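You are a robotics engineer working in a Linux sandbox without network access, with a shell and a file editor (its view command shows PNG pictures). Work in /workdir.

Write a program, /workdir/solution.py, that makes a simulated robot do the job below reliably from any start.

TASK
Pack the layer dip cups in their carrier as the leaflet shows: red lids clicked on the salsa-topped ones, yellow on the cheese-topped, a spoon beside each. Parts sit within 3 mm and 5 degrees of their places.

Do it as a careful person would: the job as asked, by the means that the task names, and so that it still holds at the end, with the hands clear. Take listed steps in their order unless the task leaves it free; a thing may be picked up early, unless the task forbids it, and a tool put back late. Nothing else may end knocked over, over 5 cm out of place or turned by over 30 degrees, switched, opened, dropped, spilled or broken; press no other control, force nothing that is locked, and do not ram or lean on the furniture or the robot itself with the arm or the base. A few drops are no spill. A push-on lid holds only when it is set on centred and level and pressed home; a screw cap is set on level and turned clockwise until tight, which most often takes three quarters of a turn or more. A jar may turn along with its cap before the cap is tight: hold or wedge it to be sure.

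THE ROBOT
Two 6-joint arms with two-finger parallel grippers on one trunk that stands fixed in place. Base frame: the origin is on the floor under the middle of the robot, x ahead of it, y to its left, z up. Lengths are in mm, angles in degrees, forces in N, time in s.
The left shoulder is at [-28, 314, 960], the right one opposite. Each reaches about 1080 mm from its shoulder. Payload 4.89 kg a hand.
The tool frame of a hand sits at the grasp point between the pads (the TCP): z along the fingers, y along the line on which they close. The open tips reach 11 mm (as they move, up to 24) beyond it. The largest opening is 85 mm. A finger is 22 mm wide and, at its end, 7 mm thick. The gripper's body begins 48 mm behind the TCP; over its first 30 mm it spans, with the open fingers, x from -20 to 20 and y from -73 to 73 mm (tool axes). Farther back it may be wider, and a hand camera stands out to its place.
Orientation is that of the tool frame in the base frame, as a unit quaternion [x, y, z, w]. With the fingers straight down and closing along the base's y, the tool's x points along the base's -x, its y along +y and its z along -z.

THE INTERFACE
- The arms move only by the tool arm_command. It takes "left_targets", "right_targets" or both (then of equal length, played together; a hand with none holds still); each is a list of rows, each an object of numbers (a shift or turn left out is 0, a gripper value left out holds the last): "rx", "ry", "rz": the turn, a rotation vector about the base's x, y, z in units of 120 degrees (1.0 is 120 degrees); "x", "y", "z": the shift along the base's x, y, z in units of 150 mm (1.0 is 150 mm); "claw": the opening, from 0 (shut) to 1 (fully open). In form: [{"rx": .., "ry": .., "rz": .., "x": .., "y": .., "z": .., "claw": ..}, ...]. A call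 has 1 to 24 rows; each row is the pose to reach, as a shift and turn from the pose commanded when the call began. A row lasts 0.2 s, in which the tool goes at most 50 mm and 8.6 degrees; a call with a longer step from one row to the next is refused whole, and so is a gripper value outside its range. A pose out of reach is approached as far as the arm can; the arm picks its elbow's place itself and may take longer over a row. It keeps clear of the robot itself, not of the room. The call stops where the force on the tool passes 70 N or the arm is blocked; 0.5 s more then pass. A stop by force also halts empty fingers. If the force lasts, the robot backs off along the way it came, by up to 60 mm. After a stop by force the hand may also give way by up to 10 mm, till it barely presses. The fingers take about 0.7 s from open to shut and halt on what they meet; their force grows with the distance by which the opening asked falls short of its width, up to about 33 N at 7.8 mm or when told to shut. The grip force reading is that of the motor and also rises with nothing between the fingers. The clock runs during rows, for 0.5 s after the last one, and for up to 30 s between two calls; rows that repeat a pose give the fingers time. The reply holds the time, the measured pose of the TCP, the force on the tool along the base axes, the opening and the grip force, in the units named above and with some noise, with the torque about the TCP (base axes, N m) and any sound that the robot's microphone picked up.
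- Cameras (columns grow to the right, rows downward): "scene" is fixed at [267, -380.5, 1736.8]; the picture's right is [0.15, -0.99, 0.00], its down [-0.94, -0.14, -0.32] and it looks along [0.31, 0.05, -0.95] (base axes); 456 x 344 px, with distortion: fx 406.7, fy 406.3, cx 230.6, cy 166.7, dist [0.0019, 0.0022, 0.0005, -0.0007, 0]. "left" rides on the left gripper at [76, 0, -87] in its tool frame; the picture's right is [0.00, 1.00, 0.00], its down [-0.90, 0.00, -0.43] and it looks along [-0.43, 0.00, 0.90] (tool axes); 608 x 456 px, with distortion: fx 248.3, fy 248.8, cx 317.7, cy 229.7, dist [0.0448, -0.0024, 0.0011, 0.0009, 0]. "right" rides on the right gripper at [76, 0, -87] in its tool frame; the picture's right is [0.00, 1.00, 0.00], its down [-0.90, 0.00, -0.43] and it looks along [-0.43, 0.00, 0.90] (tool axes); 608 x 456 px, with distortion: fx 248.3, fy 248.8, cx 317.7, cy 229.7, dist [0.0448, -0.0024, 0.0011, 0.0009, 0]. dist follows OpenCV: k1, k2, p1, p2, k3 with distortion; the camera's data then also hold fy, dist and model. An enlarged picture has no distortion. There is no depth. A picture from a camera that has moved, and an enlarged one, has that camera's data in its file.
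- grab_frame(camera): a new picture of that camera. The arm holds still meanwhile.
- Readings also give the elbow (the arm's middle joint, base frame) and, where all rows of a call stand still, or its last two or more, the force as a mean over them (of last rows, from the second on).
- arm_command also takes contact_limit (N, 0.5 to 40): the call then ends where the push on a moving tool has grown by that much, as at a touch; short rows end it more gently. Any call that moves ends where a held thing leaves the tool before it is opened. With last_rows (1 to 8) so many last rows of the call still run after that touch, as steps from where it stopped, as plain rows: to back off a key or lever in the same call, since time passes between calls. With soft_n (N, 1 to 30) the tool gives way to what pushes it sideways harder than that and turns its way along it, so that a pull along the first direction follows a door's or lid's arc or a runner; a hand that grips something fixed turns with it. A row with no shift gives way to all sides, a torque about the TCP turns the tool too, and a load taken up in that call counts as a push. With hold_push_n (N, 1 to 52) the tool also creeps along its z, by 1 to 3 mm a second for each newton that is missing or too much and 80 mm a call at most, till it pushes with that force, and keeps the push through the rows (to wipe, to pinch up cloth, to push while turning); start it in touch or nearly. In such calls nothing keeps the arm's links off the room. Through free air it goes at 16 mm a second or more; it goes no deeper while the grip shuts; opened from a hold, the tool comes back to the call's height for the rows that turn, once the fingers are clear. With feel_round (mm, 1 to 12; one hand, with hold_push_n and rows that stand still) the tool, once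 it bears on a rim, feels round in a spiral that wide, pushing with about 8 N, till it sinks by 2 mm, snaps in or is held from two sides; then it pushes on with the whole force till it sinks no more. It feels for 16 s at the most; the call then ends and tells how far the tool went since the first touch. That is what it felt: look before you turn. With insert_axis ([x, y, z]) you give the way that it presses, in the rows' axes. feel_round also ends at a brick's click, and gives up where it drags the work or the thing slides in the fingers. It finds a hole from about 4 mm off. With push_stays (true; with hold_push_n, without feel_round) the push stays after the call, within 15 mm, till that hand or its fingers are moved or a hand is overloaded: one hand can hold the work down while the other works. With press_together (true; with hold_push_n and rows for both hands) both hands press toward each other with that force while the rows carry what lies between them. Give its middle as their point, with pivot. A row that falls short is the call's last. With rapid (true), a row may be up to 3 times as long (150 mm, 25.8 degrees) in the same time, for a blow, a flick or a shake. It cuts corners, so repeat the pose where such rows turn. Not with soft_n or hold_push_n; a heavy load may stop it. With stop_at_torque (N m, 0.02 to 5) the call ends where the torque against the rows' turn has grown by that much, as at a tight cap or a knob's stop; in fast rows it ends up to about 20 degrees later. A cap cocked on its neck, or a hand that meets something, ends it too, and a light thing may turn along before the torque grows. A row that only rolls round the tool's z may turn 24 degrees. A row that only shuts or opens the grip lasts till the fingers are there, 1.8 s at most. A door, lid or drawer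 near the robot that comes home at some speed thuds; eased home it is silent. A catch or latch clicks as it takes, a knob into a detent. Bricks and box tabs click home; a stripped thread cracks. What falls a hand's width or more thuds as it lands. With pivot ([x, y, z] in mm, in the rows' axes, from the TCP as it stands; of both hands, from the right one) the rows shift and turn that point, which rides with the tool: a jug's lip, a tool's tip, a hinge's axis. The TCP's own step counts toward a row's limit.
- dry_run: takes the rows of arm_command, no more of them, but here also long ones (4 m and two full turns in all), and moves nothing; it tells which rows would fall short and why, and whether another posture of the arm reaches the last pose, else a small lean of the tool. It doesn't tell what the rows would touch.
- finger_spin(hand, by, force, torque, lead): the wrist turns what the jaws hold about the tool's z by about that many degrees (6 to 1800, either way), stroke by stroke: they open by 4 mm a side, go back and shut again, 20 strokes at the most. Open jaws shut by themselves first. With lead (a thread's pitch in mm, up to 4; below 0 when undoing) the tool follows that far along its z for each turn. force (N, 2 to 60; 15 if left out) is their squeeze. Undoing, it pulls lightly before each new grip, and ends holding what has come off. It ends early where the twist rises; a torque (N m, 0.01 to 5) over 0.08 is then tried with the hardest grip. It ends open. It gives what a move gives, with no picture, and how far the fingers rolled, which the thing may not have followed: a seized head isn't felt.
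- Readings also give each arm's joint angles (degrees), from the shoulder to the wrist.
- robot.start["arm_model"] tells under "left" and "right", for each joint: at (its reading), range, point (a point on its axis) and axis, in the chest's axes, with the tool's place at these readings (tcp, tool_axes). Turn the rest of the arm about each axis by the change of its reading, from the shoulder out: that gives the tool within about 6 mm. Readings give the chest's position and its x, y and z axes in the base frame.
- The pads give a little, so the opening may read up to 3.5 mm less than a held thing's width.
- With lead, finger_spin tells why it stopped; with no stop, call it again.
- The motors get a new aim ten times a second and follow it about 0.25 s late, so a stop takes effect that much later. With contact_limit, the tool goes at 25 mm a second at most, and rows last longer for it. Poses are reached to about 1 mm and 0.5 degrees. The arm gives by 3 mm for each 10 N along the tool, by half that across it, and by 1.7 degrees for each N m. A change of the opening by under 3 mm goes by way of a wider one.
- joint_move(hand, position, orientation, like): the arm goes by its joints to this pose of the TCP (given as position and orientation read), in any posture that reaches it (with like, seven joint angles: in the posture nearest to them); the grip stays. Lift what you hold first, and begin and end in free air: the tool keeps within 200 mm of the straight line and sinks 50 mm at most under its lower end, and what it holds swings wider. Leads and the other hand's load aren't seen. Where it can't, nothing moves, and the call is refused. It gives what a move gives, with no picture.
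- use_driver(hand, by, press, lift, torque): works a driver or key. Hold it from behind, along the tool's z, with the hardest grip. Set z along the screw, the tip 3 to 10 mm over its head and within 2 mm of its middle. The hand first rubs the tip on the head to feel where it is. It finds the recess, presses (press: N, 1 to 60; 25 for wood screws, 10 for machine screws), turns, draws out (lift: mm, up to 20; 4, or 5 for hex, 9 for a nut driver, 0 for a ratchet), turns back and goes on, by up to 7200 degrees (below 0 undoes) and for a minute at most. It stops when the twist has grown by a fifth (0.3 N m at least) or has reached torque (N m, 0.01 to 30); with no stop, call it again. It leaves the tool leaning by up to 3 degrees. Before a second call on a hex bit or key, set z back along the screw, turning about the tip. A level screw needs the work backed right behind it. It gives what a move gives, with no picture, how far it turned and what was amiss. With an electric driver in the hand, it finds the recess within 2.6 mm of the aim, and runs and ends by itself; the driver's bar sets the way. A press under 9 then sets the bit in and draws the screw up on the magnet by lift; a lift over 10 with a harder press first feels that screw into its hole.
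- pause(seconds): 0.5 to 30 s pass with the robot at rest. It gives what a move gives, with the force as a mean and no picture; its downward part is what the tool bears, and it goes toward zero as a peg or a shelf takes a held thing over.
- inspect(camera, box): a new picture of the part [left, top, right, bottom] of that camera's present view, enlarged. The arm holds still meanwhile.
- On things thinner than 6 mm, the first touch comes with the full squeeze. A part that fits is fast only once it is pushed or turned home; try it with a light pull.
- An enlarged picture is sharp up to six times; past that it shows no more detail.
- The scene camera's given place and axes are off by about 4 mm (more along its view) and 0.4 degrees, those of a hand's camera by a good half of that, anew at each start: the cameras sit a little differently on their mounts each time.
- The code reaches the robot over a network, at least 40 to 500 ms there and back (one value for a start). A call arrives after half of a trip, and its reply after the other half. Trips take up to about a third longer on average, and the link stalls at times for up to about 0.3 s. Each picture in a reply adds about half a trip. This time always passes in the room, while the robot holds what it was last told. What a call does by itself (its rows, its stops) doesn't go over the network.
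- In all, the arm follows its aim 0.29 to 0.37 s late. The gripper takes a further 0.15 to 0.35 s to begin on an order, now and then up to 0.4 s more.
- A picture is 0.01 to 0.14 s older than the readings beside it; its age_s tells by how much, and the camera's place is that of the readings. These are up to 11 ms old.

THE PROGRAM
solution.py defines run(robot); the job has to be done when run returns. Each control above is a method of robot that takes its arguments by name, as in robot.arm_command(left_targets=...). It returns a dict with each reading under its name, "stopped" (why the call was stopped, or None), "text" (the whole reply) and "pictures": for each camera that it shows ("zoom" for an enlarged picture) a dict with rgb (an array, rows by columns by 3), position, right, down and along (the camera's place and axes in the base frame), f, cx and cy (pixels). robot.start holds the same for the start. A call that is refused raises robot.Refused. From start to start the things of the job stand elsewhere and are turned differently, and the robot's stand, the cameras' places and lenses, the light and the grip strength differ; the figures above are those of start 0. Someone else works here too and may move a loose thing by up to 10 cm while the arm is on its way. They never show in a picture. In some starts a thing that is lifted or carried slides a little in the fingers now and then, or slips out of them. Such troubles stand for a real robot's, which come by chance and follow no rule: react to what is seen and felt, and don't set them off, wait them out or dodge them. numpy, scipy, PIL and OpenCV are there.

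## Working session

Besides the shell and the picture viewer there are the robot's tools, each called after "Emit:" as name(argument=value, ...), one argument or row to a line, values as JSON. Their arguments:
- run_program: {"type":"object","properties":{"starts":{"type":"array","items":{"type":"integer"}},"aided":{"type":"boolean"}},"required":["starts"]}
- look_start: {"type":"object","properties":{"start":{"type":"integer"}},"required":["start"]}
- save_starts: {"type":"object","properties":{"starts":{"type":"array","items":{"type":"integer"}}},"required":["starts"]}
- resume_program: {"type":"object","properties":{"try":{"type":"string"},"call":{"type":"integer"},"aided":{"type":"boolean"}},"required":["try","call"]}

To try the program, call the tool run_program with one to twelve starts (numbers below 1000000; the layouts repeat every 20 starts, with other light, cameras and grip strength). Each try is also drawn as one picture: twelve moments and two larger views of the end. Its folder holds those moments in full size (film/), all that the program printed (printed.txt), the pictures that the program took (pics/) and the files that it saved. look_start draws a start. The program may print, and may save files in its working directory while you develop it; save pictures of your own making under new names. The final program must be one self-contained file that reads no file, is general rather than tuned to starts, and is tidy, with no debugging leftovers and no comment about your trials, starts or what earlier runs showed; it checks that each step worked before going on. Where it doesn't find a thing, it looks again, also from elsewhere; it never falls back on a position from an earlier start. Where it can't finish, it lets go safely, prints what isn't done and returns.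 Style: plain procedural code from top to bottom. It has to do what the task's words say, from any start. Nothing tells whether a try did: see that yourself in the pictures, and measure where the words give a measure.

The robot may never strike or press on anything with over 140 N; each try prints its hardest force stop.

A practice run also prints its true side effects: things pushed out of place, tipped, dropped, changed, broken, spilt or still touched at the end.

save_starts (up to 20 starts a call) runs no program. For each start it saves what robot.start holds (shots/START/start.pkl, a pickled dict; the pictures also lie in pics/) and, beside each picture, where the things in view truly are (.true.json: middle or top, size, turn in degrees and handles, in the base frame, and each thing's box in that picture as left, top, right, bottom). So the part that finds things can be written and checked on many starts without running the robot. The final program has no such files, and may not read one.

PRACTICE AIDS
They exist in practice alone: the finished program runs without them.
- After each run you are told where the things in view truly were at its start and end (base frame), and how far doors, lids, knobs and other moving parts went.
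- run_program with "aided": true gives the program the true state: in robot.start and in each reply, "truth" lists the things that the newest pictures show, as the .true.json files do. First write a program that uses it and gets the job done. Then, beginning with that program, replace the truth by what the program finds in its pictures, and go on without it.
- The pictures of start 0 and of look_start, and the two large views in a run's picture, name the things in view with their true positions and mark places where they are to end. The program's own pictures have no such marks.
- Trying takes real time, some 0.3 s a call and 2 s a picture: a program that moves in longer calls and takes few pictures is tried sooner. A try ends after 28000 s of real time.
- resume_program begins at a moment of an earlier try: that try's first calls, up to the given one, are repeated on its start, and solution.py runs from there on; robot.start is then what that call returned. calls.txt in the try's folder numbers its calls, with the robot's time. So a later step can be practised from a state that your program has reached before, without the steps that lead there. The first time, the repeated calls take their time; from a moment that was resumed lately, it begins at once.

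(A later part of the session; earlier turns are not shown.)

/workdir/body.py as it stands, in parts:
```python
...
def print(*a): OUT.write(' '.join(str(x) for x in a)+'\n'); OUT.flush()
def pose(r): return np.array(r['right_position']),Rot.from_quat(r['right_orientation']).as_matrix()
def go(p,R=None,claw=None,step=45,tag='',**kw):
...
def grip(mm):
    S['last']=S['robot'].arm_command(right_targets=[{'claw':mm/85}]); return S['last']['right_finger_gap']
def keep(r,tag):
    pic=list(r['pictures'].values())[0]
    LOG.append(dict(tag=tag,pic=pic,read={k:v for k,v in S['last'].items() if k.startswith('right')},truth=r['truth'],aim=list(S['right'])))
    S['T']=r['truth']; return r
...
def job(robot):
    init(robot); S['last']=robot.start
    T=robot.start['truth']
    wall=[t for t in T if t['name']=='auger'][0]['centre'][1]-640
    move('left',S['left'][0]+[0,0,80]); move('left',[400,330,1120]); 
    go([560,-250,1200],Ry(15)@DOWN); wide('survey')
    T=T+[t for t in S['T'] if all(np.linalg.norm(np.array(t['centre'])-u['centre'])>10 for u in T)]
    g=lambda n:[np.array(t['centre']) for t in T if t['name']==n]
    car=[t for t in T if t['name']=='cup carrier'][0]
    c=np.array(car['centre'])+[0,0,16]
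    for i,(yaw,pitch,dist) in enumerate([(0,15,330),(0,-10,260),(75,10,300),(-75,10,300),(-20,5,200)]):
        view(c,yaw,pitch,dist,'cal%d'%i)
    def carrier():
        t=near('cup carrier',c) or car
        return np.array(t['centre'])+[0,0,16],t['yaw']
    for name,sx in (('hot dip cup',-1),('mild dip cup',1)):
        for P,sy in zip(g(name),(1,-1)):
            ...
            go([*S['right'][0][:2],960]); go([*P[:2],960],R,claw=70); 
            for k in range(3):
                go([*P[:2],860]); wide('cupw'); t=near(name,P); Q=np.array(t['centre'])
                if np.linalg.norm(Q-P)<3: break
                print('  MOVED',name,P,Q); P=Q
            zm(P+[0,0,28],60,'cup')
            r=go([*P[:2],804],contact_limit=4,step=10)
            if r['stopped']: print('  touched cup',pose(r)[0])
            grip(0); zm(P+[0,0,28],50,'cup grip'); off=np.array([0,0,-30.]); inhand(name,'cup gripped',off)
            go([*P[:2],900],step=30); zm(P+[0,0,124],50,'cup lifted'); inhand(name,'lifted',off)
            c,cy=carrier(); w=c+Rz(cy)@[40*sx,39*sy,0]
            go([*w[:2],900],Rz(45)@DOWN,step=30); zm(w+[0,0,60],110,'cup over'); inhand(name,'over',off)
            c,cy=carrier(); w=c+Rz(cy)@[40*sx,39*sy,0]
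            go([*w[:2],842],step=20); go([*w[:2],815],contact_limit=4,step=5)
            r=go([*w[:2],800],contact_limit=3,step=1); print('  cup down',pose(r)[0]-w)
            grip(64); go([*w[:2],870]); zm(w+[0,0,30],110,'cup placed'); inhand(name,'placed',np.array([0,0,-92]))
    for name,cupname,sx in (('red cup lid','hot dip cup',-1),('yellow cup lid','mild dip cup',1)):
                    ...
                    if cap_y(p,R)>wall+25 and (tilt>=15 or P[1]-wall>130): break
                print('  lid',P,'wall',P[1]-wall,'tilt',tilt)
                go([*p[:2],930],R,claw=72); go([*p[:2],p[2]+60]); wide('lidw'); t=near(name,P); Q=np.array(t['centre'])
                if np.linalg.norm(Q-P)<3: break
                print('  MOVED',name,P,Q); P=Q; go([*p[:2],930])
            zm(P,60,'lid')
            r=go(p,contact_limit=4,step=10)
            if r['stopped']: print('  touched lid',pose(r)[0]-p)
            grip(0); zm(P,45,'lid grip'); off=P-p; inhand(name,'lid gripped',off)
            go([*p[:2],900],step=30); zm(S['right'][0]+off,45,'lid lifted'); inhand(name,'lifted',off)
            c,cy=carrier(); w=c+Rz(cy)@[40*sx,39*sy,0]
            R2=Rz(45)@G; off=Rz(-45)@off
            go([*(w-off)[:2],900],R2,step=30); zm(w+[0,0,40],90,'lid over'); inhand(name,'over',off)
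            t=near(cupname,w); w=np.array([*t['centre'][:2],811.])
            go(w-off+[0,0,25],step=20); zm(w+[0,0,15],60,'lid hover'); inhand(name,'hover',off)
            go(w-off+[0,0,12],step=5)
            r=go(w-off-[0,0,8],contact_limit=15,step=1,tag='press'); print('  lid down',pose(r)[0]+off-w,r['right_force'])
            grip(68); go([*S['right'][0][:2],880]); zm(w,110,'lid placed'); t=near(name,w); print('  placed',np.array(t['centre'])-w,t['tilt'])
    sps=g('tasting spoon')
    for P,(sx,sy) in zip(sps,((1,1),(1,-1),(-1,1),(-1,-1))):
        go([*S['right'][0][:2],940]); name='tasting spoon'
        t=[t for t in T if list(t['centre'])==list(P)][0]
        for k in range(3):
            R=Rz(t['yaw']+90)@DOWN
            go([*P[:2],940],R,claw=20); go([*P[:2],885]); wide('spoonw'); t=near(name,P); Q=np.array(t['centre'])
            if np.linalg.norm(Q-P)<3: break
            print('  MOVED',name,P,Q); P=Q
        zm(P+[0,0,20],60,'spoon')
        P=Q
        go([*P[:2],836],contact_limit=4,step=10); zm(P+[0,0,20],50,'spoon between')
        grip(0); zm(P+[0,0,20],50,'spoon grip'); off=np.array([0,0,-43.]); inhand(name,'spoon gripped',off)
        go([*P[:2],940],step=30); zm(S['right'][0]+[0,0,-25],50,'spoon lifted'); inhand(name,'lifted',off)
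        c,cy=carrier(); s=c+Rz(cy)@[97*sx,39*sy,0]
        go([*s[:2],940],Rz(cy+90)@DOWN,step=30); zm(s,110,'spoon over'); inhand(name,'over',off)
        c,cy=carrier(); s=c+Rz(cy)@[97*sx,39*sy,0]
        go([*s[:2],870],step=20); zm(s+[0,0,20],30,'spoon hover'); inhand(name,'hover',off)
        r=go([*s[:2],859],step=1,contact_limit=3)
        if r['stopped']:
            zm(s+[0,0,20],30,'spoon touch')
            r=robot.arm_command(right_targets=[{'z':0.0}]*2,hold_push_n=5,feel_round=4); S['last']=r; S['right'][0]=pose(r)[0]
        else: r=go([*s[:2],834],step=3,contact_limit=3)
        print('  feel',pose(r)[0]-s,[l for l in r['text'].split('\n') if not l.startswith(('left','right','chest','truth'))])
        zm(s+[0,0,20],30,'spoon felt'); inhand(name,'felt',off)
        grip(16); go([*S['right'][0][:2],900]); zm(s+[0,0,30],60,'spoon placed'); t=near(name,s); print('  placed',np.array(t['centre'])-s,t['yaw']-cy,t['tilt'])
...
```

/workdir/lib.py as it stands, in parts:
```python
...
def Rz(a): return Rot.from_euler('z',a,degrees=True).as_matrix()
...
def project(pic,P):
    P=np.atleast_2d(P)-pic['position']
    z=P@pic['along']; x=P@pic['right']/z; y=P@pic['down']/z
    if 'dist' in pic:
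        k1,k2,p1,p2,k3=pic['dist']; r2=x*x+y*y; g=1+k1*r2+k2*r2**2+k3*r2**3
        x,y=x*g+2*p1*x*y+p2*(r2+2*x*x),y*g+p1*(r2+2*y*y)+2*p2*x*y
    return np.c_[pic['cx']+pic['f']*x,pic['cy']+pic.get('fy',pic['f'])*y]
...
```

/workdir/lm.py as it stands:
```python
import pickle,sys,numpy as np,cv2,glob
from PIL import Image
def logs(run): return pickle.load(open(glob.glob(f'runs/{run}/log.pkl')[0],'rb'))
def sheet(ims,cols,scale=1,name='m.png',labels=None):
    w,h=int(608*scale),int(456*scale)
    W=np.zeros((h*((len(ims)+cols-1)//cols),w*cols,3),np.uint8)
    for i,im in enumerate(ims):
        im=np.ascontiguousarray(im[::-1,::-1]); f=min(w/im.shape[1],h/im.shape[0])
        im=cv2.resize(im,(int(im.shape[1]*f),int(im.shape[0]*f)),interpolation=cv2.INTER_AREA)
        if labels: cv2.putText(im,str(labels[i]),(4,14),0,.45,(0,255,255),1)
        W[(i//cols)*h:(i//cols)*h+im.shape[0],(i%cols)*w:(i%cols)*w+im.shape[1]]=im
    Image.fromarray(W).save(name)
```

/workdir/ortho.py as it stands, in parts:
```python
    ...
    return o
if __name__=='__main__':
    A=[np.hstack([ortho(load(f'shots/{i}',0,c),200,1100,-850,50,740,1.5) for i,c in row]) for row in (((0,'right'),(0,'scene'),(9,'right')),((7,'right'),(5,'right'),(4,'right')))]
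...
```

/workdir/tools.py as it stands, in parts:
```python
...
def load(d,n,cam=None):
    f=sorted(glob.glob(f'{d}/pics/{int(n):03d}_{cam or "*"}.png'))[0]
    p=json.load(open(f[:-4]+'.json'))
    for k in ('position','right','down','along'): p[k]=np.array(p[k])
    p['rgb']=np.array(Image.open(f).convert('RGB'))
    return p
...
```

View /workdir/m.png

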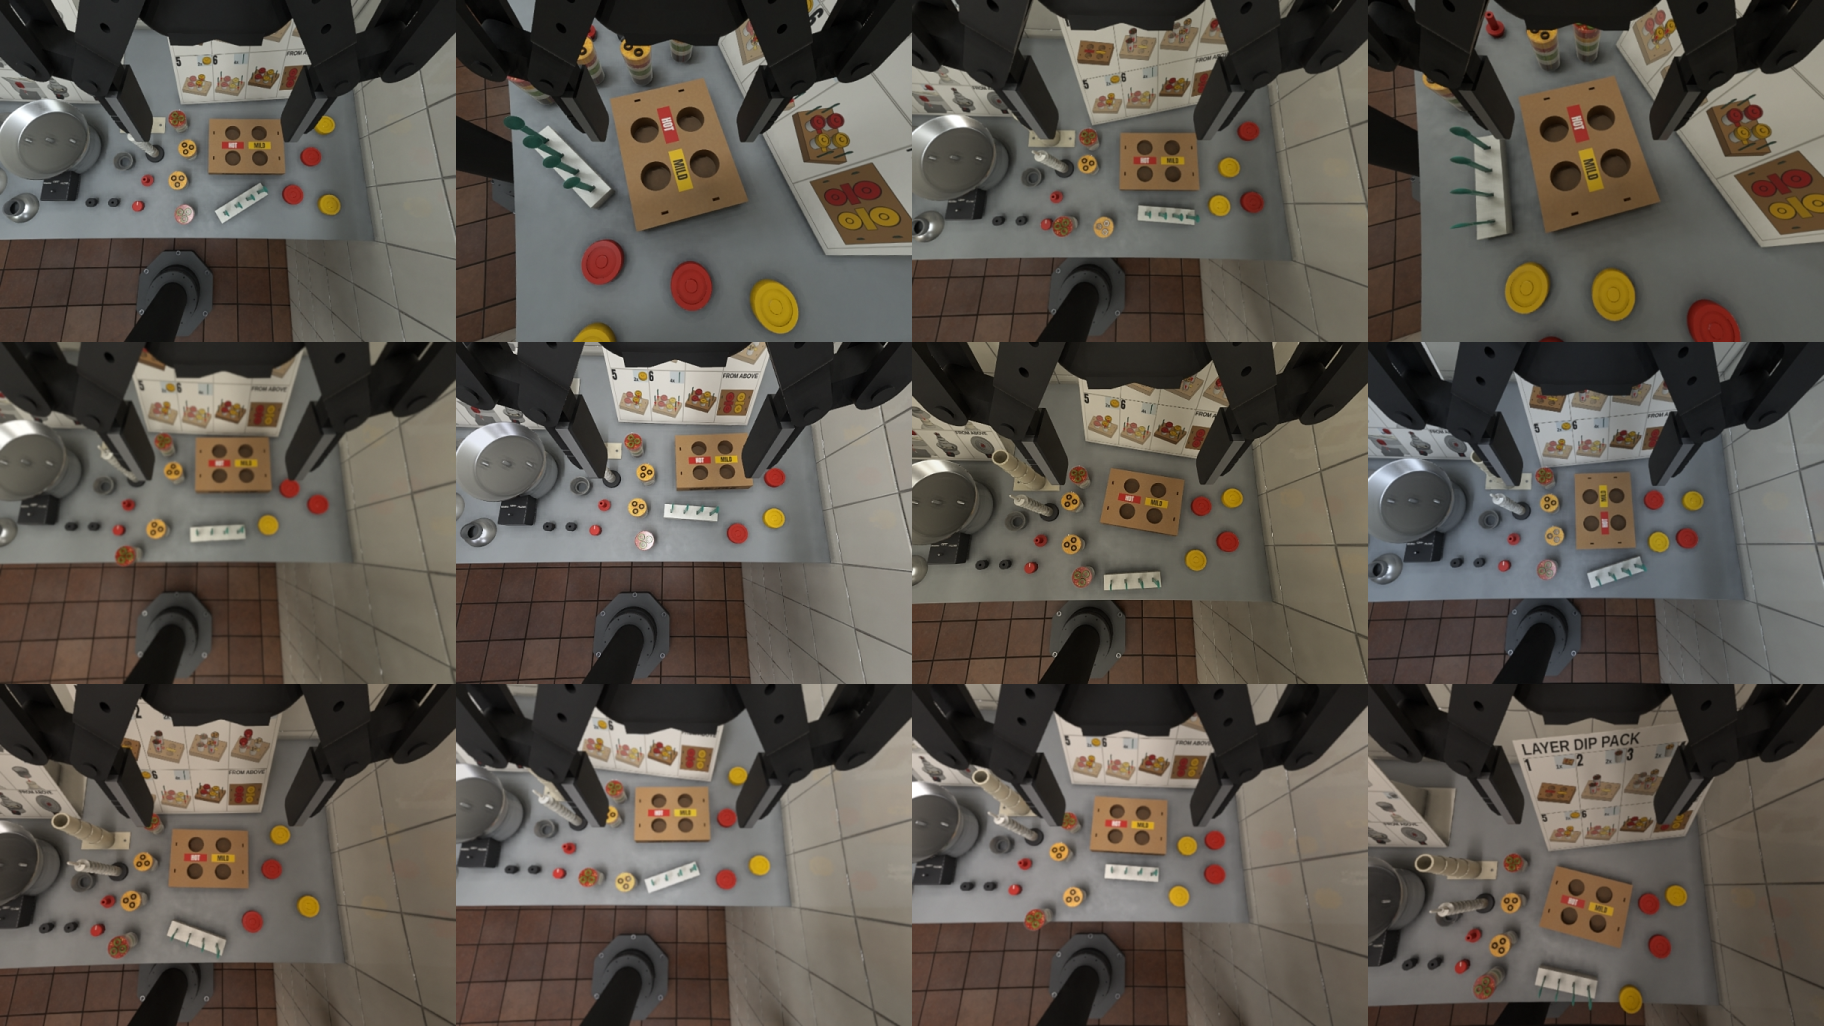

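```bash
cd /workdir; cat > col.py <<'E'
from lm import *
from lib import project,Rz
np.set_printoptions(precision=2,suppress=True,linewidth=200)
runs=[r.split('/')[1] for r in sorted(glob.glob('runs/00[78]_*'))]
def disc(c,r,z,n=400):
    g=np.random.default_rng(0); a=g.uniform(0,6.28,n); q=r*np.sqrt(g.uniform(0,1,n))
    return np.c_[c[0]+q*np.cos(a),c[1]+q*np.sin(a),np.full(n,z)]
def samp(p,P):
    uv=project(p,P).round().astype(int); ok=(uv>=0).all(1)&(uv[:,0]<p['rgb'].shape[1])&(uv[:,1]<p['rgb'].shape[0]); uv=uv[ok]
    return p['rgb'][uv[:,1],uv[:,0]].astype(float)
import matplotlib; matplotlib.use('Agg'); import matplotlib.pyplot as plt
fig,ax=plt.subplots(2,4,figsize=(18,10)); ax=ax.ravel()
for r in runs:
    L=logs(r); s=L[0]; T=s['truth']; car=[t for t in T if t['name']=='cup carrier'][0]; c=np.array(car['centre']); C=Rz(car['yaw'])
    ring=np.array([c+C@[x,y,-16] for x in range(-150,151,5) for y in range(-120,121,5) if abs(x)>130 or abs(y)>105])
    w=np.median(samp(s['pic'],ring),0)
    out=[]
    def add(k,px):
        if len(px)==0: return
        h=cv2.cvtColor((px/w).astype(np.float32)[None],cv2.COLOR_RGB2HSV)[0]; h[:,0]=(h[:,0]+40)%360-40
        ax[k].scatter(h[:,0],h[:,1],c=np.clip(h[:,2],0,1.6),s=1,vmin=0,vmax=1.6,cmap='jet')
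    p=L[2]['pic']; add(0,samp(p,np.array([c+C@[x,y,16] for x in range(70,90,2) for y in range(16,76,2)])))
    for e in L:
        for t in e['truth']:
            P=np.array(t['centre'])
            if e['tag'] in('cup','cup grip') and 'dip cup' in t['name'] and np.linalg.norm(P[:2]-e['aim'][0][:2])<10: add(1 if 'hot' in t['name'] else 2,samp(e['pic'],disc(P,20,802,100)))
            if e['tag'] in('lid','lid grip') and 'lid' in t['name'] and np.linalg.norm(P[:2]-e['aim'][0][:2])<25: add(3 if 'red' in t['name'] else 4,samp(e['pic'],disc(P,24,754,100)))
        if e['tag'] in('spoon','spoon hover'):
            px=e['pic']['rgb'].reshape(-1,3).astype(float)[::7]; q=px/w; add(5,px[q[:,1]>1.3*q[:,0]][::8])
    add(6,samp(s['pic'],np.c_[np.random.uniform(c[0]-150,c[0]+100,300),np.random.uniform(c[1]-340,c[1]-120,300),np.full(300,740)]))
    add(7,samp(s['pic'],np.c_[np.random.uniform(c[0]-150,c[0]+50,300),np.random.uniform(c[1]-600,c[1]-440,300),np.full(300,740)]))
    print(r,w,'carrier',np.median(samp(p,np.array([c+C@[x,y,16] for x in range(70,90,2) for y in range(16,76,2)])),0)/w, 'wall',np.median(samp(s['pic'],np.c_[np.random.uniform(c[0]-150,c[0]+50,300),np.random.uniform(c[1]-520,c[1]-440,300),np.full(300,740)]),0)/w)
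for a,n in zip(ax,'carrier hot mild red yellow spoon counter wall'.split()): a.set_title(n); a.set_ylim(0,1); a.set_xlim(-40,100 if n not in('spoon','counter','wall') else 320); a.grid()
plt.tight_layout(); plt.savefig('m.png',dpi=80)
E
python3 col.py
```

```text
Traceback (most recent call last):
  File "/workdir/col.py", line 11, in <module>
    import matplotlib; matplotlib.use('Agg'); import matplotlib.pyplot as plt
    ^^^^^^^^^^^^^^^^^
ModuleNotFoundError: No module named 'matplotlib'
```

View /workdir/m.png

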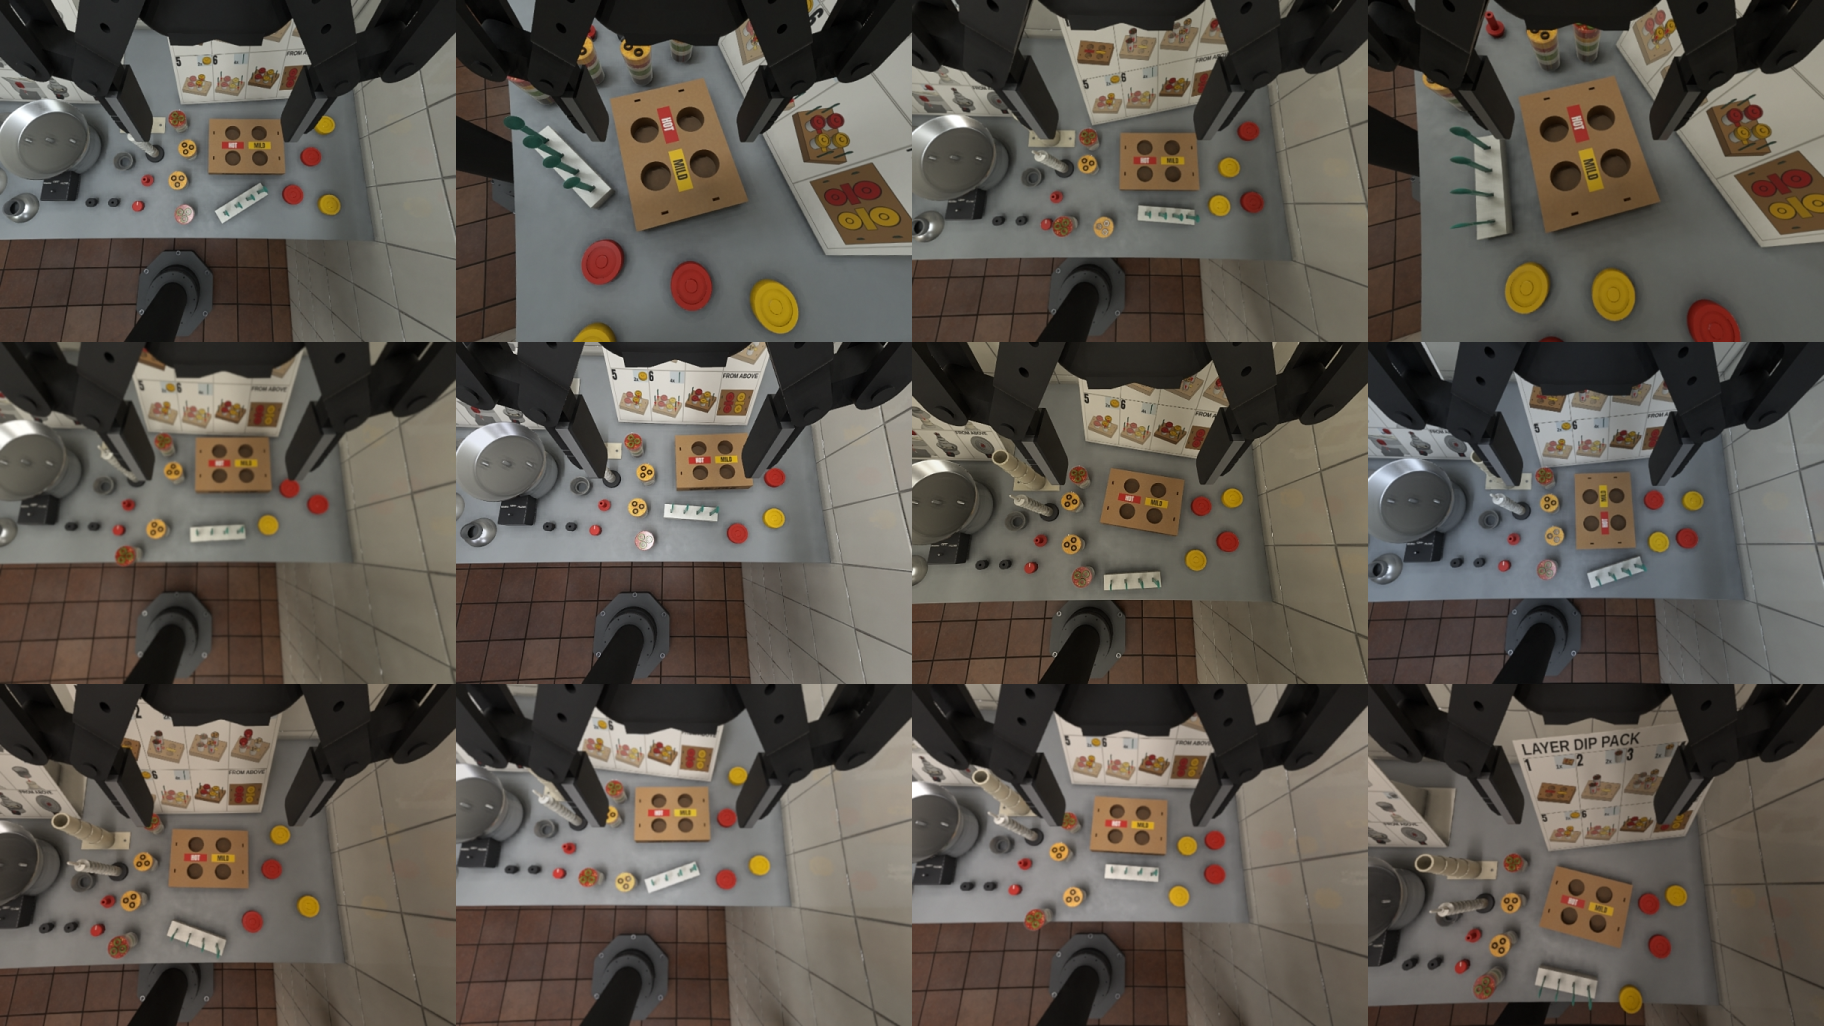

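```bash
cd /workdir; python3 - <<'E'
s=open('col.py').read()
s=s.replace("import matplotlib; matplotlib.use('Agg'); import matplotlib.pyplot as plt\nfig,ax=plt.subplots(2,4,figsize=(18,10)); ax=ax.ravel()","ax=[np.full((300,360,3),255,np.uint8) for _ in range(8)]")
s=s.replace("ax[k].scatter(h[:,0],h[:,1],c=np.clip(h[:,2],0,1.6),s=1,vmin=0,vmax=1.6,cmap='jet')","x=((h[:,0]+40)*(1 if k>4 else 2.5)).astype(int).clip(0,359); y=(299-h[:,1]*(299 if k<6 else 1200)).astype(int).clip(0,299); ax[k][y,x]=cv2.applyColorMap((h[:,2]/1.6*255).clip(0,255).astype(np.uint8)[:,None],cv2.COLORMAP_JET)[:,0,::-1]")
s=s[:s.index("for a,n in zip(ax")]+"""
for k,(a,n) in enumerate(zip(ax,'carrier hot mild red yellow spoon counter(s*4) wall(s*4)'.split())):
    cv2.putText(a,n,(200,12),0,.5,(0,0,0))
    for h in range(-40,320,40 if k>4 else 20):
        x=int((h+40)*(1 if k>4 else 2.5)); cv2.line(a,(x,0),(x,299),(200,200,200)); cv2.putText(a,str(h),(x,295),0,.35,(0,0,0))
    for y in range(0,300,60): cv2.line(a,(0,y),(359,y),(200,200,200))
Image.fromarray(np.vstack([np.hstack(ax[:4]),np.hstack(ax[4:])])).save('m.png')
"""
open('col.py','w').write(s)
E
python3 col.py
```

```text
007_start0 [103. 107. 107.] carrier [0.85 0.64 0.42] wall [1.3  1.25 1.15]
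007_start15 [111. 117. 116.] carrier [1.01 0.74 0.5 ] wall [1.18 1.11 1.03]
007_start9 [93. 95. 89.] carrier [1.03 0.76 0.52] wall [1.38 1.29 1.2 ]
008_start1 [105. 104.  97.] carrier [1.05 0.79 0.53] wall [1.28 1.21 1.12]
008_start13 [106.  100.5  94. ] carrier [0.92 0.68 0.45] wall [1.09 1.03 0.95]
008_start16 [131. 127. 121.] carrier [0.88 0.67 0.45] wall [1.08 1.03 0.97]
008_start17 [131. 131. 129.] carrier [0.96 0.72 0.48] wall [1.16 1.1  1.02]
008_start18 [118. 115. 113.] carrier [0.87 0.64 0.42] wall [1.12 1.04 0.95]
008_start19 [105. 100.  96.] carrier [0.84 0.62 0.41] wall [0.82 0.75 0.66]
008_start2 [123. 125. 125.] carrier [1.02 0.76 0.51] wall [1.31 1.25 1.17]
008_start4 [97. 94. 84.] carrier [1.09 0.82 0.54] wall [1.29 1.21 1.1 ]
008_start7 [102. 103. 102.] carrier [1.02 0.77 0.52] wall [1.25 1.19 1.12]
008_start8 [ 89.  95. 101.] carrier [1.35 1.01 0.69] wall [1.39 1.34 1.24]
```

View /workdir/m.png

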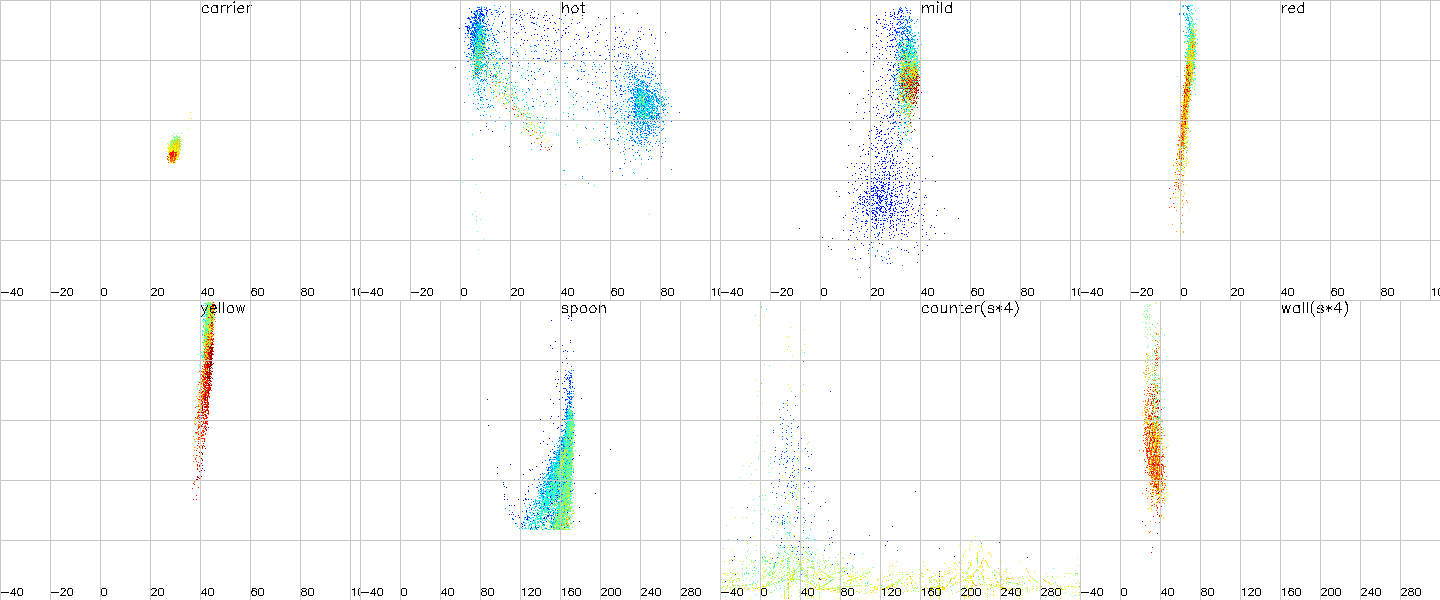

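```bash
cd /workdir; mkdir -p src; cat > src/a_head.py <<'E'
"""Pack four layer dip cups into their carrier, click their lids on and add a spoon to each.

The right arm does the work and its hand camera does the seeing. Lengths are in mm and
angles in degrees. A pose is a 4x4 matrix in the base frame.
"""
from types import SimpleNamespace

import cv2
import numpy as np
from numpy.linalg import inv, norm
from scipy.optimize import least_squares
from scipy.spatial.transform import Rotation

E
cat > src/b_geom.py <<'E'
# ---------------------------------------------------------------------------- geometry


def shift(x=0.0, y=0.0, z=0.0):
    pose = np.eye(4)
    pose[:3, 3] = x, y, z
    return pose


def turn(x=0.0, y=0.0, z=0.0):
    """Pose that turns by a rotation vector."""
    pose = np.eye(4)
    pose[:3, :3] = Rotation.from_rotvec([x, y, z], degrees=True).as_matrix()
    return pose


def nudge(six):
    return shift(*six[:3]) @ turn(*six[3:])


def put(pose, points):
    return np.asarray(points, float) @ pose[:3, :3].T + pose[:3, 3]


def turn_between(start, end):
    """Rotation vector, about the base axes, that leads from one pose to another."""
    return Rotation.from_matrix(end[:3, :3] @ start[:3, :3].T).as_rotvec(degrees=True)


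def heading(pose):
    return np.degrees(np.arctan2(pose[1, 0], pose[0, 0]))


def lean(pose):
    return np.degrees(np.arccos(np.clip(pose[2, 2], -1, 1)))


def apart(first, second):
    """Level distance between two poses."""
    return norm(first[:2, 3] - second[:2, 3])


def box(xs, ys, zs):
    return np.array([(x, y, z) for x in xs for y in ys for z in zs], float)


def circle(radius, z, x=0.0, y=0.0, count=48):
    angle = np.linspace(0, 2 * np.pi, count, endpoint=False)
    return np.c_[x + radius * np.cos(angle), y + radius * np.sin(angle), np.full(count, z)]


E
cat > src/c_parts.py <<'E'
# ---------------------------------------------------------------------------- the parts
# The carrier's pose is the middle of its top, with x from the HOT to the MILD end.
# A cup's or lid's pose is the middle of its underside. A spoon's pose is the end of its
# handle, with z toward the bowl and x out of the bowl's hollow.

CARRIER_SIZE = (224.0, 168.0, 32.0)
WELLS = [(-40.0, 39.0), (-40.0, -39.0), (40.0, 39.0), (40.0, -39.0)]
SLOTS = [(-97.0, 39.0), (-97.0, -39.0), (97.0, 39.0), (97.0, -39.0)]
WELL_RADIUS, SOCKET_DEPTH = 23.2, 28.0
CUP_HEIGHT, TOPPING_HEIGHT, TOPPING_RADIUS = 68.0, 62.0, 24.7
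LID_RADIUS, LID_HEIGHT, LID_SEAT = 29.0, 14.0, 60.0
SPOON_LENGTH, HANDLE_LENGTH, BOWL_MIDDLE = 98.0, 72.0, 85.0
RACK_SIZE, RACK_FLOOR = (156.0, 40.0, 24.0), 4.0

# Weights on red, green and blue that make a surface stand out from what lies around it.
BROWN = np.array([1.0, 0.0, -1.0])
RED = np.array([1.0, -1.0, 0.0])
YELLOW = np.array([0.0, 1.0, -1.2])
CHEESE = np.array([0.5, 0.5, -1.2])
TEAL = np.array([-1.0, 0.6, 0.4])

# An outline is a convex set of points and the weights that are higher inside than outside.
CARRIER_OUTLINES = (
    [(box((-112, 112), (-84, 84), [0]), BROWN),
     (box((-73, -7), (-11, 11), [0]), RED),
     (box((7, 73), (-11, 11), [0]), YELLOW)]
    + [(circle(WELL_RADIUS, 0, x, y), -BROWN) for x, y in WELLS]
    + [(box((x - 2.3, x + 2.3), (y - 5.3, y + 5.3), [0]), -BROWN) for x, y in SLOTS])


def fingertip_reach(gap):
    """How far the fingertips stand beyond the tool point; they swing out as they close."""
    return np.sqrt(57.1 ** 2 - (gap / 2 - 4.9) ** 2) - 32.5


def hand_boxes(gap):
    """Boxes around the fingers, their links and the palm, in the tool frame."""
    pad, tip = gap / 2, fingertip_reach(gap)
    boxes = [((-20, 20), (-45, 45), (-90, -48)), ((-38, 38), (-38, 38), (-90, -75))]
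    for side in (-1, 1):
        boxes += [((-11, 11), (side * pad, side * (pad + 7)), (tip - 38, tip)),
                  ((-8, 8), (side * pad, side * (pad + 16)), (tip - 38, tip - 8)),
                  ((-20, 20), (side * pad, side * (pad + 20)), (tip - 55, tip - 38)),
                  ((-20, 20), (side * min(pad, 20), side * max(pad + 32, 62)), (-90, tip - 45))]
    return boxes


E
cat > src/d_vision.py <<'E'
# ---------------------------------------------------------------------------- seeing


def given_camera_pose(picture):
    axes = np.column_stack([picture["right"], picture["down"], picture["along"]])
    pose = shift(*picture["position"])
    pose[:3, :3] = Rotation.from_matrix(axes).as_matrix()
    return pose


def lens_matrix(picture):
    return np.array([[picture["f"], 0, picture["cx"]],
                     [0, picture.get("fy", picture["f"]), picture["cy"]],
                     [0, 0, 1.0]])


def make_view(job, picture):
    """A hand camera picture without distortion or colour cast, and where it was taken."""
    lens, rgb = lens_matrix(picture), picture["rgb"]
    if "dist" in picture:
        rgb = cv2.undistort(rgb, lens, np.array(picture["dist"], float))
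    given = given_camera_pose(picture)
    view = SimpleNamespace(rgb=(rgb / job.white).astype(np.float32), lens=lens,
                           camera=given @ job.camera_error, tool=given @ inv(job.mount))
    gap = job.reading["right_finger_gap"]
    view.hand = cover(view, [put(view.tool, box(*edges)) for edges in hand_boxes(gap)], 0.6)
    return view


def project(lens, camera, points):
    local = (np.atleast_2d(points) - camera[:3, 3]) @ camera[:3, :3]
    return local[:, :2] / np.maximum(local[:, 2:], 3.0) * np.diag(lens)[:2] + lens[:2, 2]


def cover(view, bodies, margin):
    """Mask of the pixels that these convex bodies hide, grown by about margin mm."""
    mask = np.zeros(view.rgb.shape[:2], np.uint8)
    for points in bodies:
        depth = (points - view.camera[:3, 3]) @ view.camera[:3, 2]
        if depth.max() > 5:
            pixels = project(view.lens, view.camera, points).round().astype(np.int32)
            hull = cv2.convexHull(pixels)
            width = 2 * margin * view.lens[0, 0] / max(depth.mean(), 50)
            cv2.fillConvexPoly(mask, hull, 1)
            cv2.polylines(mask, [hull], True, 1, int(width) + 1)
    return mask


def sample(image, pixels, outside=0):
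    pixels = pixels.astype(np.float32)
    return cv2.remap(image, pixels[..., 0], pixels[..., 1], cv2.INTER_LINEAR,
                     borderValue=(outside,) * 4)


def colour_masks(rgb):
    """Which pixels have the colour of which surface; the counter is neutral by now."""
    hue, saturation, value = cv2.split(cv2.cvtColor(rgb, cv2.COLOR_RGB2HSV))
    hue = (hue + 40) % 360 - 40

    def band(low, high, least, most=1.0):
        return ((hue > low) & (hue <= high) & (saturation > least) & (saturation <= most)
                & (value > 0.15))

    return {"card": band(22, 35, 0.40, 0.62) & (value > 0.55),
            "red": band(-12, 15, 0.45),
            "yellow": band(37.5, 52, 0.50),
            "cheese": band(28, 40, 0.60),
            "pepper": band(52, 100, 0.40),
            "olive": (value < 0.55) & (saturation < 0.7),
            "teal": band(135, 190, 0.22),
            "counter": (saturation < 0.045) & (value > 0.45) & (value < 1.5)}


def from_above(view, middle, half, height, cell):
    """The view as a map of the level plane at a height: colours, and which cells are seen.

    Rows run along x and columns along y, from middle - half to middle + half.
    """
    steps = np.arange(-half, half + cell / 2, cell)
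    x, y = np.meshgrid(middle[0] + steps, middle[1] + steps, indexing="ij")
    points = np.c_[x.ravel(), y.ravel(), np.full(x.size, height)]
    pixels = project(view.lens, view.camera, points).reshape(*x.shape, 2)
    return sample(view.rgb, pixels), sample(view.hand, pixels, 1) == 0


def find_edges(view, outlines, pose, reach, hidden):
    """Search up to reach mm across the outlines, as they look at this pose, for their edges.

    Returns points on the model, outward normals, the pixels found and their weights.
    """
    found = []
    for points, weights in outlines:
        placed = put(pose, points)
        corners = project(view.lens, view.camera, placed)
        start = cv2.convexHull(corners.astype(np.float32), returnPoints=False)[:, 0]
        end = np.roll(start, -1)
        sides = corners[end] - corners[start]
        lengths = np.maximum(norm(sides, axis=1), 1e-6)
        passed = np.cumsum(lengths)
        along = np.linspace(0, passed[-1], int(np.clip(passed[-1] / 4, 16, 300)), endpoint=False)
        side = np.searchsorted(passed, along)
        share = (1 - (passed[side] - along) / lengths[side])[:, None]
        model = points[start[side]] * (1 - share) + points[end[side]] * share
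        normals = np.c_[sides[side, 1], -sides[side, 0]] / lengths[side, None]
        pixels = project(view.lens, view.camera, put(pose, model))

        scale = view.lens[0, 0] / norm(placed.mean(axis=0) - view.camera[:3, 3])
        span = max(int(round(reach * scale)), 2)
        offsets = np.arange(-span - 2.0, span + 2.5)
        across = pixels[:, None] + normals[:, None] * offsets[None, :, None]
        contrast = cv2.GaussianBlur(view.rgb @ weights.astype(np.float32), (0, 0), 0.8)
        profile = sample(contrast, across)
        drop = profile[:, :-2] - profile[:, 2:]
        blocked = sample(hidden, across, 1) > 0
        drop[blocked[:, :-2] | blocked[:, 2:]] = 0
        nearness = 1 - 0.4 * (offsets[2:-2] / span) ** 2
        best = np.argmax(drop[:, 1:-1] * nearness, axis=1) + 1
        before, peak, after = (drop[np.arange(len(best)), best + k] for k in (-1, 0, 1))
        between = 0.5 * (after - before) / np.maximum(2 * peak - before - after, 1e-6)
        step = offsets[best + 1] + np.clip(between, -0.5, 0.5)
        seen = ~blocked[:, span:span + 5].any(axis=1)
        strength = np.clip((peak - 0.015) / 0.04, 0, 1)
        found.append([a[seen] for a in (model, normals, pixels + normals * step[:, None], strength)])
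    return [np.concatenate(column) for column in zip(*found)]


def fit_pose(views, outlines, pose, freedom, reach, in_front=(), camera_freedom=0.0):
    """Move a pose until its outlines lie on the edges in the views.

    freedom holds the expected errors along and about the pose's own axes (0 is fixed).
    With camera_freedom the camera's error on its mount is solved for as well.
    Returns the pose, the share of the visible outline that fits and the camera's correction.
    """
    spread = np.r_[freedom, camera_freedom * np.array([1, 1, 1, 0.1, 0.1, 0.1])]
    free = spread > 0
    hidden = [view.hand | cover(view, in_front, 1.5) for view in views]
    values = np.zeros(12)

    def unpack(chosen):
        values[free] = chosen * spread[free]
        return pose @ nudge(values[:6]), nudge(values[6:])

    def misses(chosen):
        moved, correction = unpack(chosen)
        return np.concatenate([
            np.sum((project(view.lens, view.camera @ correction, put(moved, model)) - pixels)
                   * normals, axis=1) for view, (model, normals, pixels, _) in zip(views, edges)])

    chosen = np.zeros(free.sum())
    for span in (reach, reach, reach / 2, max(reach / 4, 0.8), 0.8):
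        moved, correction = unpack(chosen)
        edges = [find_edges(SimpleNamespace(rgb=view.rgb, lens=view.lens,
                                            camera=view.camera @ correction),
                            outlines, moved, span, mask) for view, mask in zip(views, hidden)]
        strength = np.concatenate([edge[3] for edge in edges])
        if len(strength) < 12:
            return pose, 0.0, np.eye(4)
        pixel = norm(moved[:3, 3] - views[0].camera[:3, 3]) / views[0].lens[0, 0]
        for slack in np.maximum(np.array([0.6, 0.3, 0.15]) * span / pixel, 0.6):
            weight = np.sqrt(strength / (1 + (misses(chosen) / slack) ** 2) ** 2) / 3
            chosen = least_squares(lambda v: np.r_[misses(v) * weight, v], chosen,
                                   max_nfev=3).x
    support = np.mean((np.abs(misses(chosen)) < max(1.0, 0.35 / pixel)) & (strength > 0.3))
    moved, correction = unpack(chosen)
    return moved, support, correction


E
cat > build.sh <<'E'
cat src/[a-z]_*.py > core.py
E
sh build.sh; cat > t1.py <<'E'
from lm import *
from core import *
import time
np.set_printoptions(precision=2,suppress=True,linewidth=200)
runs=[r.split('/')[1] for r in sorted(glob.glob('runs/00[78]_*'))]
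def mkjob(r):
    L=logs(r); st=pickle.load(open(f"shots/{r.split('start')[1]}/start.pkl",'rb'))
    tool=shift(*st['right_position']); tool[:3,:3]=Rotation.from_quat(st['right_orientation']).as_matrix()
    job=SimpleNamespace(white=np.ones(3),camera_error=np.eye(4),mount=inv(tool)@given_camera_pose(st['pictures']['right']),reading=L[0]['read'])
    car=[t for t in L[0]['truth'] if t['name']=='cup carrier'][0]
    job.carrier=shift(*car['centre'])@shift(z=16)@turn(z=car['yaw'])
    v=make_view(job,L[0]['pic'])
    ring=put(job.carrier,[[x,y,-32] for x in range(-150,151,5) for y in range(-120,121,5) if abs(x)>130 or abs(y)>105])
    job.white=np.median(sample(v.rgb,project(v.lens,v.camera,ring)[None])[0],0)
    return job,L
def V(job,e):
    job.reading=e['read']; return make_view(job,e['pic'])
def draw(v,outl,pose,job=None,hand=True):
    im=np.ascontiguousarray((v.rgb*110).clip(0,255).astype(np.uint8))
    if hand: cv2.drawContours(im,cv2.findContours(v.hand,cv2.RETR_LIST,cv2.CHAIN_APPROX_NONE)[0],-1,(255,0,255),1)
    for pts,w in outl:
        h=cv2.convexHull((project(v.lens,v.camera,put(pose,pts))*16).astype(np.int32)); cv2.polylines(im,[h],True,(0,255,255),1,cv2.LINE_AA,4)
    return im
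def calib(job,L):
    vs=[V(job,e) for e in L if e['tag'] in('cal0','cal1','cal2','cal3','cal4')]
    P,s,c=fit_pose(vs,CARRIER_OUTLINES,job.carrier,[5,5,5,0,0,3],5,camera_freedom=3)
    job.camera_error=c; job.true=job.carrier; job.carrier=P; return s
if __name__=='__main__':
    ims=[]
    for r in runs:
        job,L=mkjob(r); t=time.time(); s=calib(job,L); c=job.camera_error
        print(r,'%.1fs sup %.2f'%(time.time()-t,s),'car',job.carrier[:3,3]-job.true[:3,3],'cam',c[:3,3],turn_between(np.eye(4),c))
        o=[]
        for e in L:
            if e['tag'] in('cal0','cal1','cal2','cal3','cal4'):
                P,s,_=fit_pose([V(job,e)],CARRIER_OUTLINES,job.carrier,[5,5,5,0,0,3],2); o.append(P[:3,3]-job.carrier[:3,3])
        print('      ',*o)
        if r==runs[0]:
            for tag in ('cal0w','cal2','cal4','cup grip','lid over','spoon between'):
                v=V(job,[e for e in L if e['tag']==tag][0]); ims.append(draw(v,CARRIER_OUTLINES,job.carrier))
    sheet(ims,3)
E
python3 t1.py
```

```text
007_start0 0.5s sup 1.00 car [-0.52 -0.05  0.23] cam [-0.29  0.7  -1.26] [-0.22  0.04 -0.1 ]
       [ 0.13  0.05 -0.01] [ 0.16 -0.22 -0.2 ] [-0.02 -0.03 -0.08] [-0.05  0.01  0.04] [-0.02  0.12 -0.03]
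007_start15 0.5s sup 0.98 car [-0.4   0.69  0.45] cam [ 0.53 -0.95  0.5 ] [-0.29 -0.23  0.12]
       [-0.16  0.01  0.15] [ 0.13 -0.13 -0.24] [0.03 0.11 0.01] [ 0.06 -0.07 -0.01] [-0.13  0.02  0.09]
007_start9 0.5s sup 0.97 car [-0.24 -0.2   0.31] cam [-2.72  0.77  4.78] [-0.03  0.12 -0.24]
       [-0.13 -0.11  0.17] [-0.14  0.17  0.15] [0.03 0.06 0.03] [ 0.07 -0.1  -0.13] [-0.15 -0.02  0.08]
008_start1 0.6s sup 0.95 car [-0.98  0.48 -0.67] cam [ 3.19 -1.8   1.53] [-0.29 -0.34  0.15]
       [-0.07  0.18  0.05] [ 0.17  0.02 -0.3 ] [ 0.02 -0.28  0.44] [-0.03 -0.1   0.13] [ 0.06 -0.04 -0.02]
008_start13 0.7s sup 0.95 car [-0.61 -0.92  1.16] cam [1.03 1.77 0.51] [-0.28  0.05  0.21]
       [-0.01 -0.03 -0.01] [-0.03 -0.03  0.1 ] [ 0.04  0.19 -0.31] [0.01 0.15 0.42] [-0.15  0.    0.01]
008_start16 0.5s sup 0.96 car [ 0.4  -0.2  -0.17] cam [ 2.13 -2.67  3.65] [-0.01 -0.02  0.17]
       [ 0.05 -0.02 -0.14] [-0.06  0.    0.05] [-0.01  0.    0.1 ] [0.02 0.04 0.03] [-0.02 -0.04  0.01]
008_start17 0.5s sup 0.98 car [0.05 0.91 0.42] cam [-0.03  1.91 -2.37] [-0.08 -0.05 -0.05]
       [ 0.21 -0.01 -0.14] [-0.13 -0.03  0.25] [-0.06 -0.11  0.14] [-0.01  0.04 -0.23] [ 0.06  0.01 -0.2 ]
008_start18 0.7s sup 0.94 car [0.99 0.71 0.18] cam [-0.72  1.09 -5.02] [0.03 0.03 0.04]
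       [-0.08 -0.02 -0.22] [-0.13  0.07  0.21] [0.05 0.02 0.23] [ 0.12 -0.23 -0.21] [-0.17  0.    0.  ]
008_start19 0.5s sup 0.95 car [ 0.39 -0.62 -0.05] cam [ 1.46 -0.03  0.07] [-0.03  0.36 -0.04]
       [ 0.08 -0.11 -0.07] [ 0.07  0.15 -0.04] [ 0.01  0.1  -0.2 ] [0.01 0.06 0.09] [-0.19 -0.03  0.16]
008_start2 0.5s sup 0.99 car [-0.47  0.13 -0.35] cam [ 0.48 -2.02  4.82] [-0.2   0.09  0.03]
       [-0.16 -0.03  0.22] [ 0.04  0.33 -0.18] [ 0.06  0.1  -0.2 ] [ 0.03 -0.04  0.05] [-0.09 -0.07  0.11]
008_start4 0.5s sup 0.95 car [-0.01  0.63 -0.48] cam [ 2.01  1.09 -0.41] [-0.16  0.07  0.17]
       [-0.06  0.18  0.06] [ 0.12 -0.   -0.14] [ 0.05 -0.09  0.02] [-0.06 -0.28 -0.03] [-0.13  0.07  0.11]
008_start7 0.5s sup 0.99 car [ 0.41  0.83 -0.13] cam [ 1.08 -0.52 -2.38] [-0.08  0.04  0.05]
       [-0.13 -0.03  0.04] [ 0.01 -0.03 -0.05] [0.   0.02 0.37] [ 0.08 -0.07 -0.08] [-0.01 -0.02 -0.06]
008_start8 0.5s sup 0.99 car [-0.28  0.23  0.06] cam [ 0.94  2.06 -3.78] [ 0.12 -0.13  0.16]
       [-0.12  0.07  0.09] [ 0.07  0.03 -0.06] [ 0.16 -0.06  0.05] [ 0.01 -0.1   0.06] [-0.1   0.01 -0.03]
```

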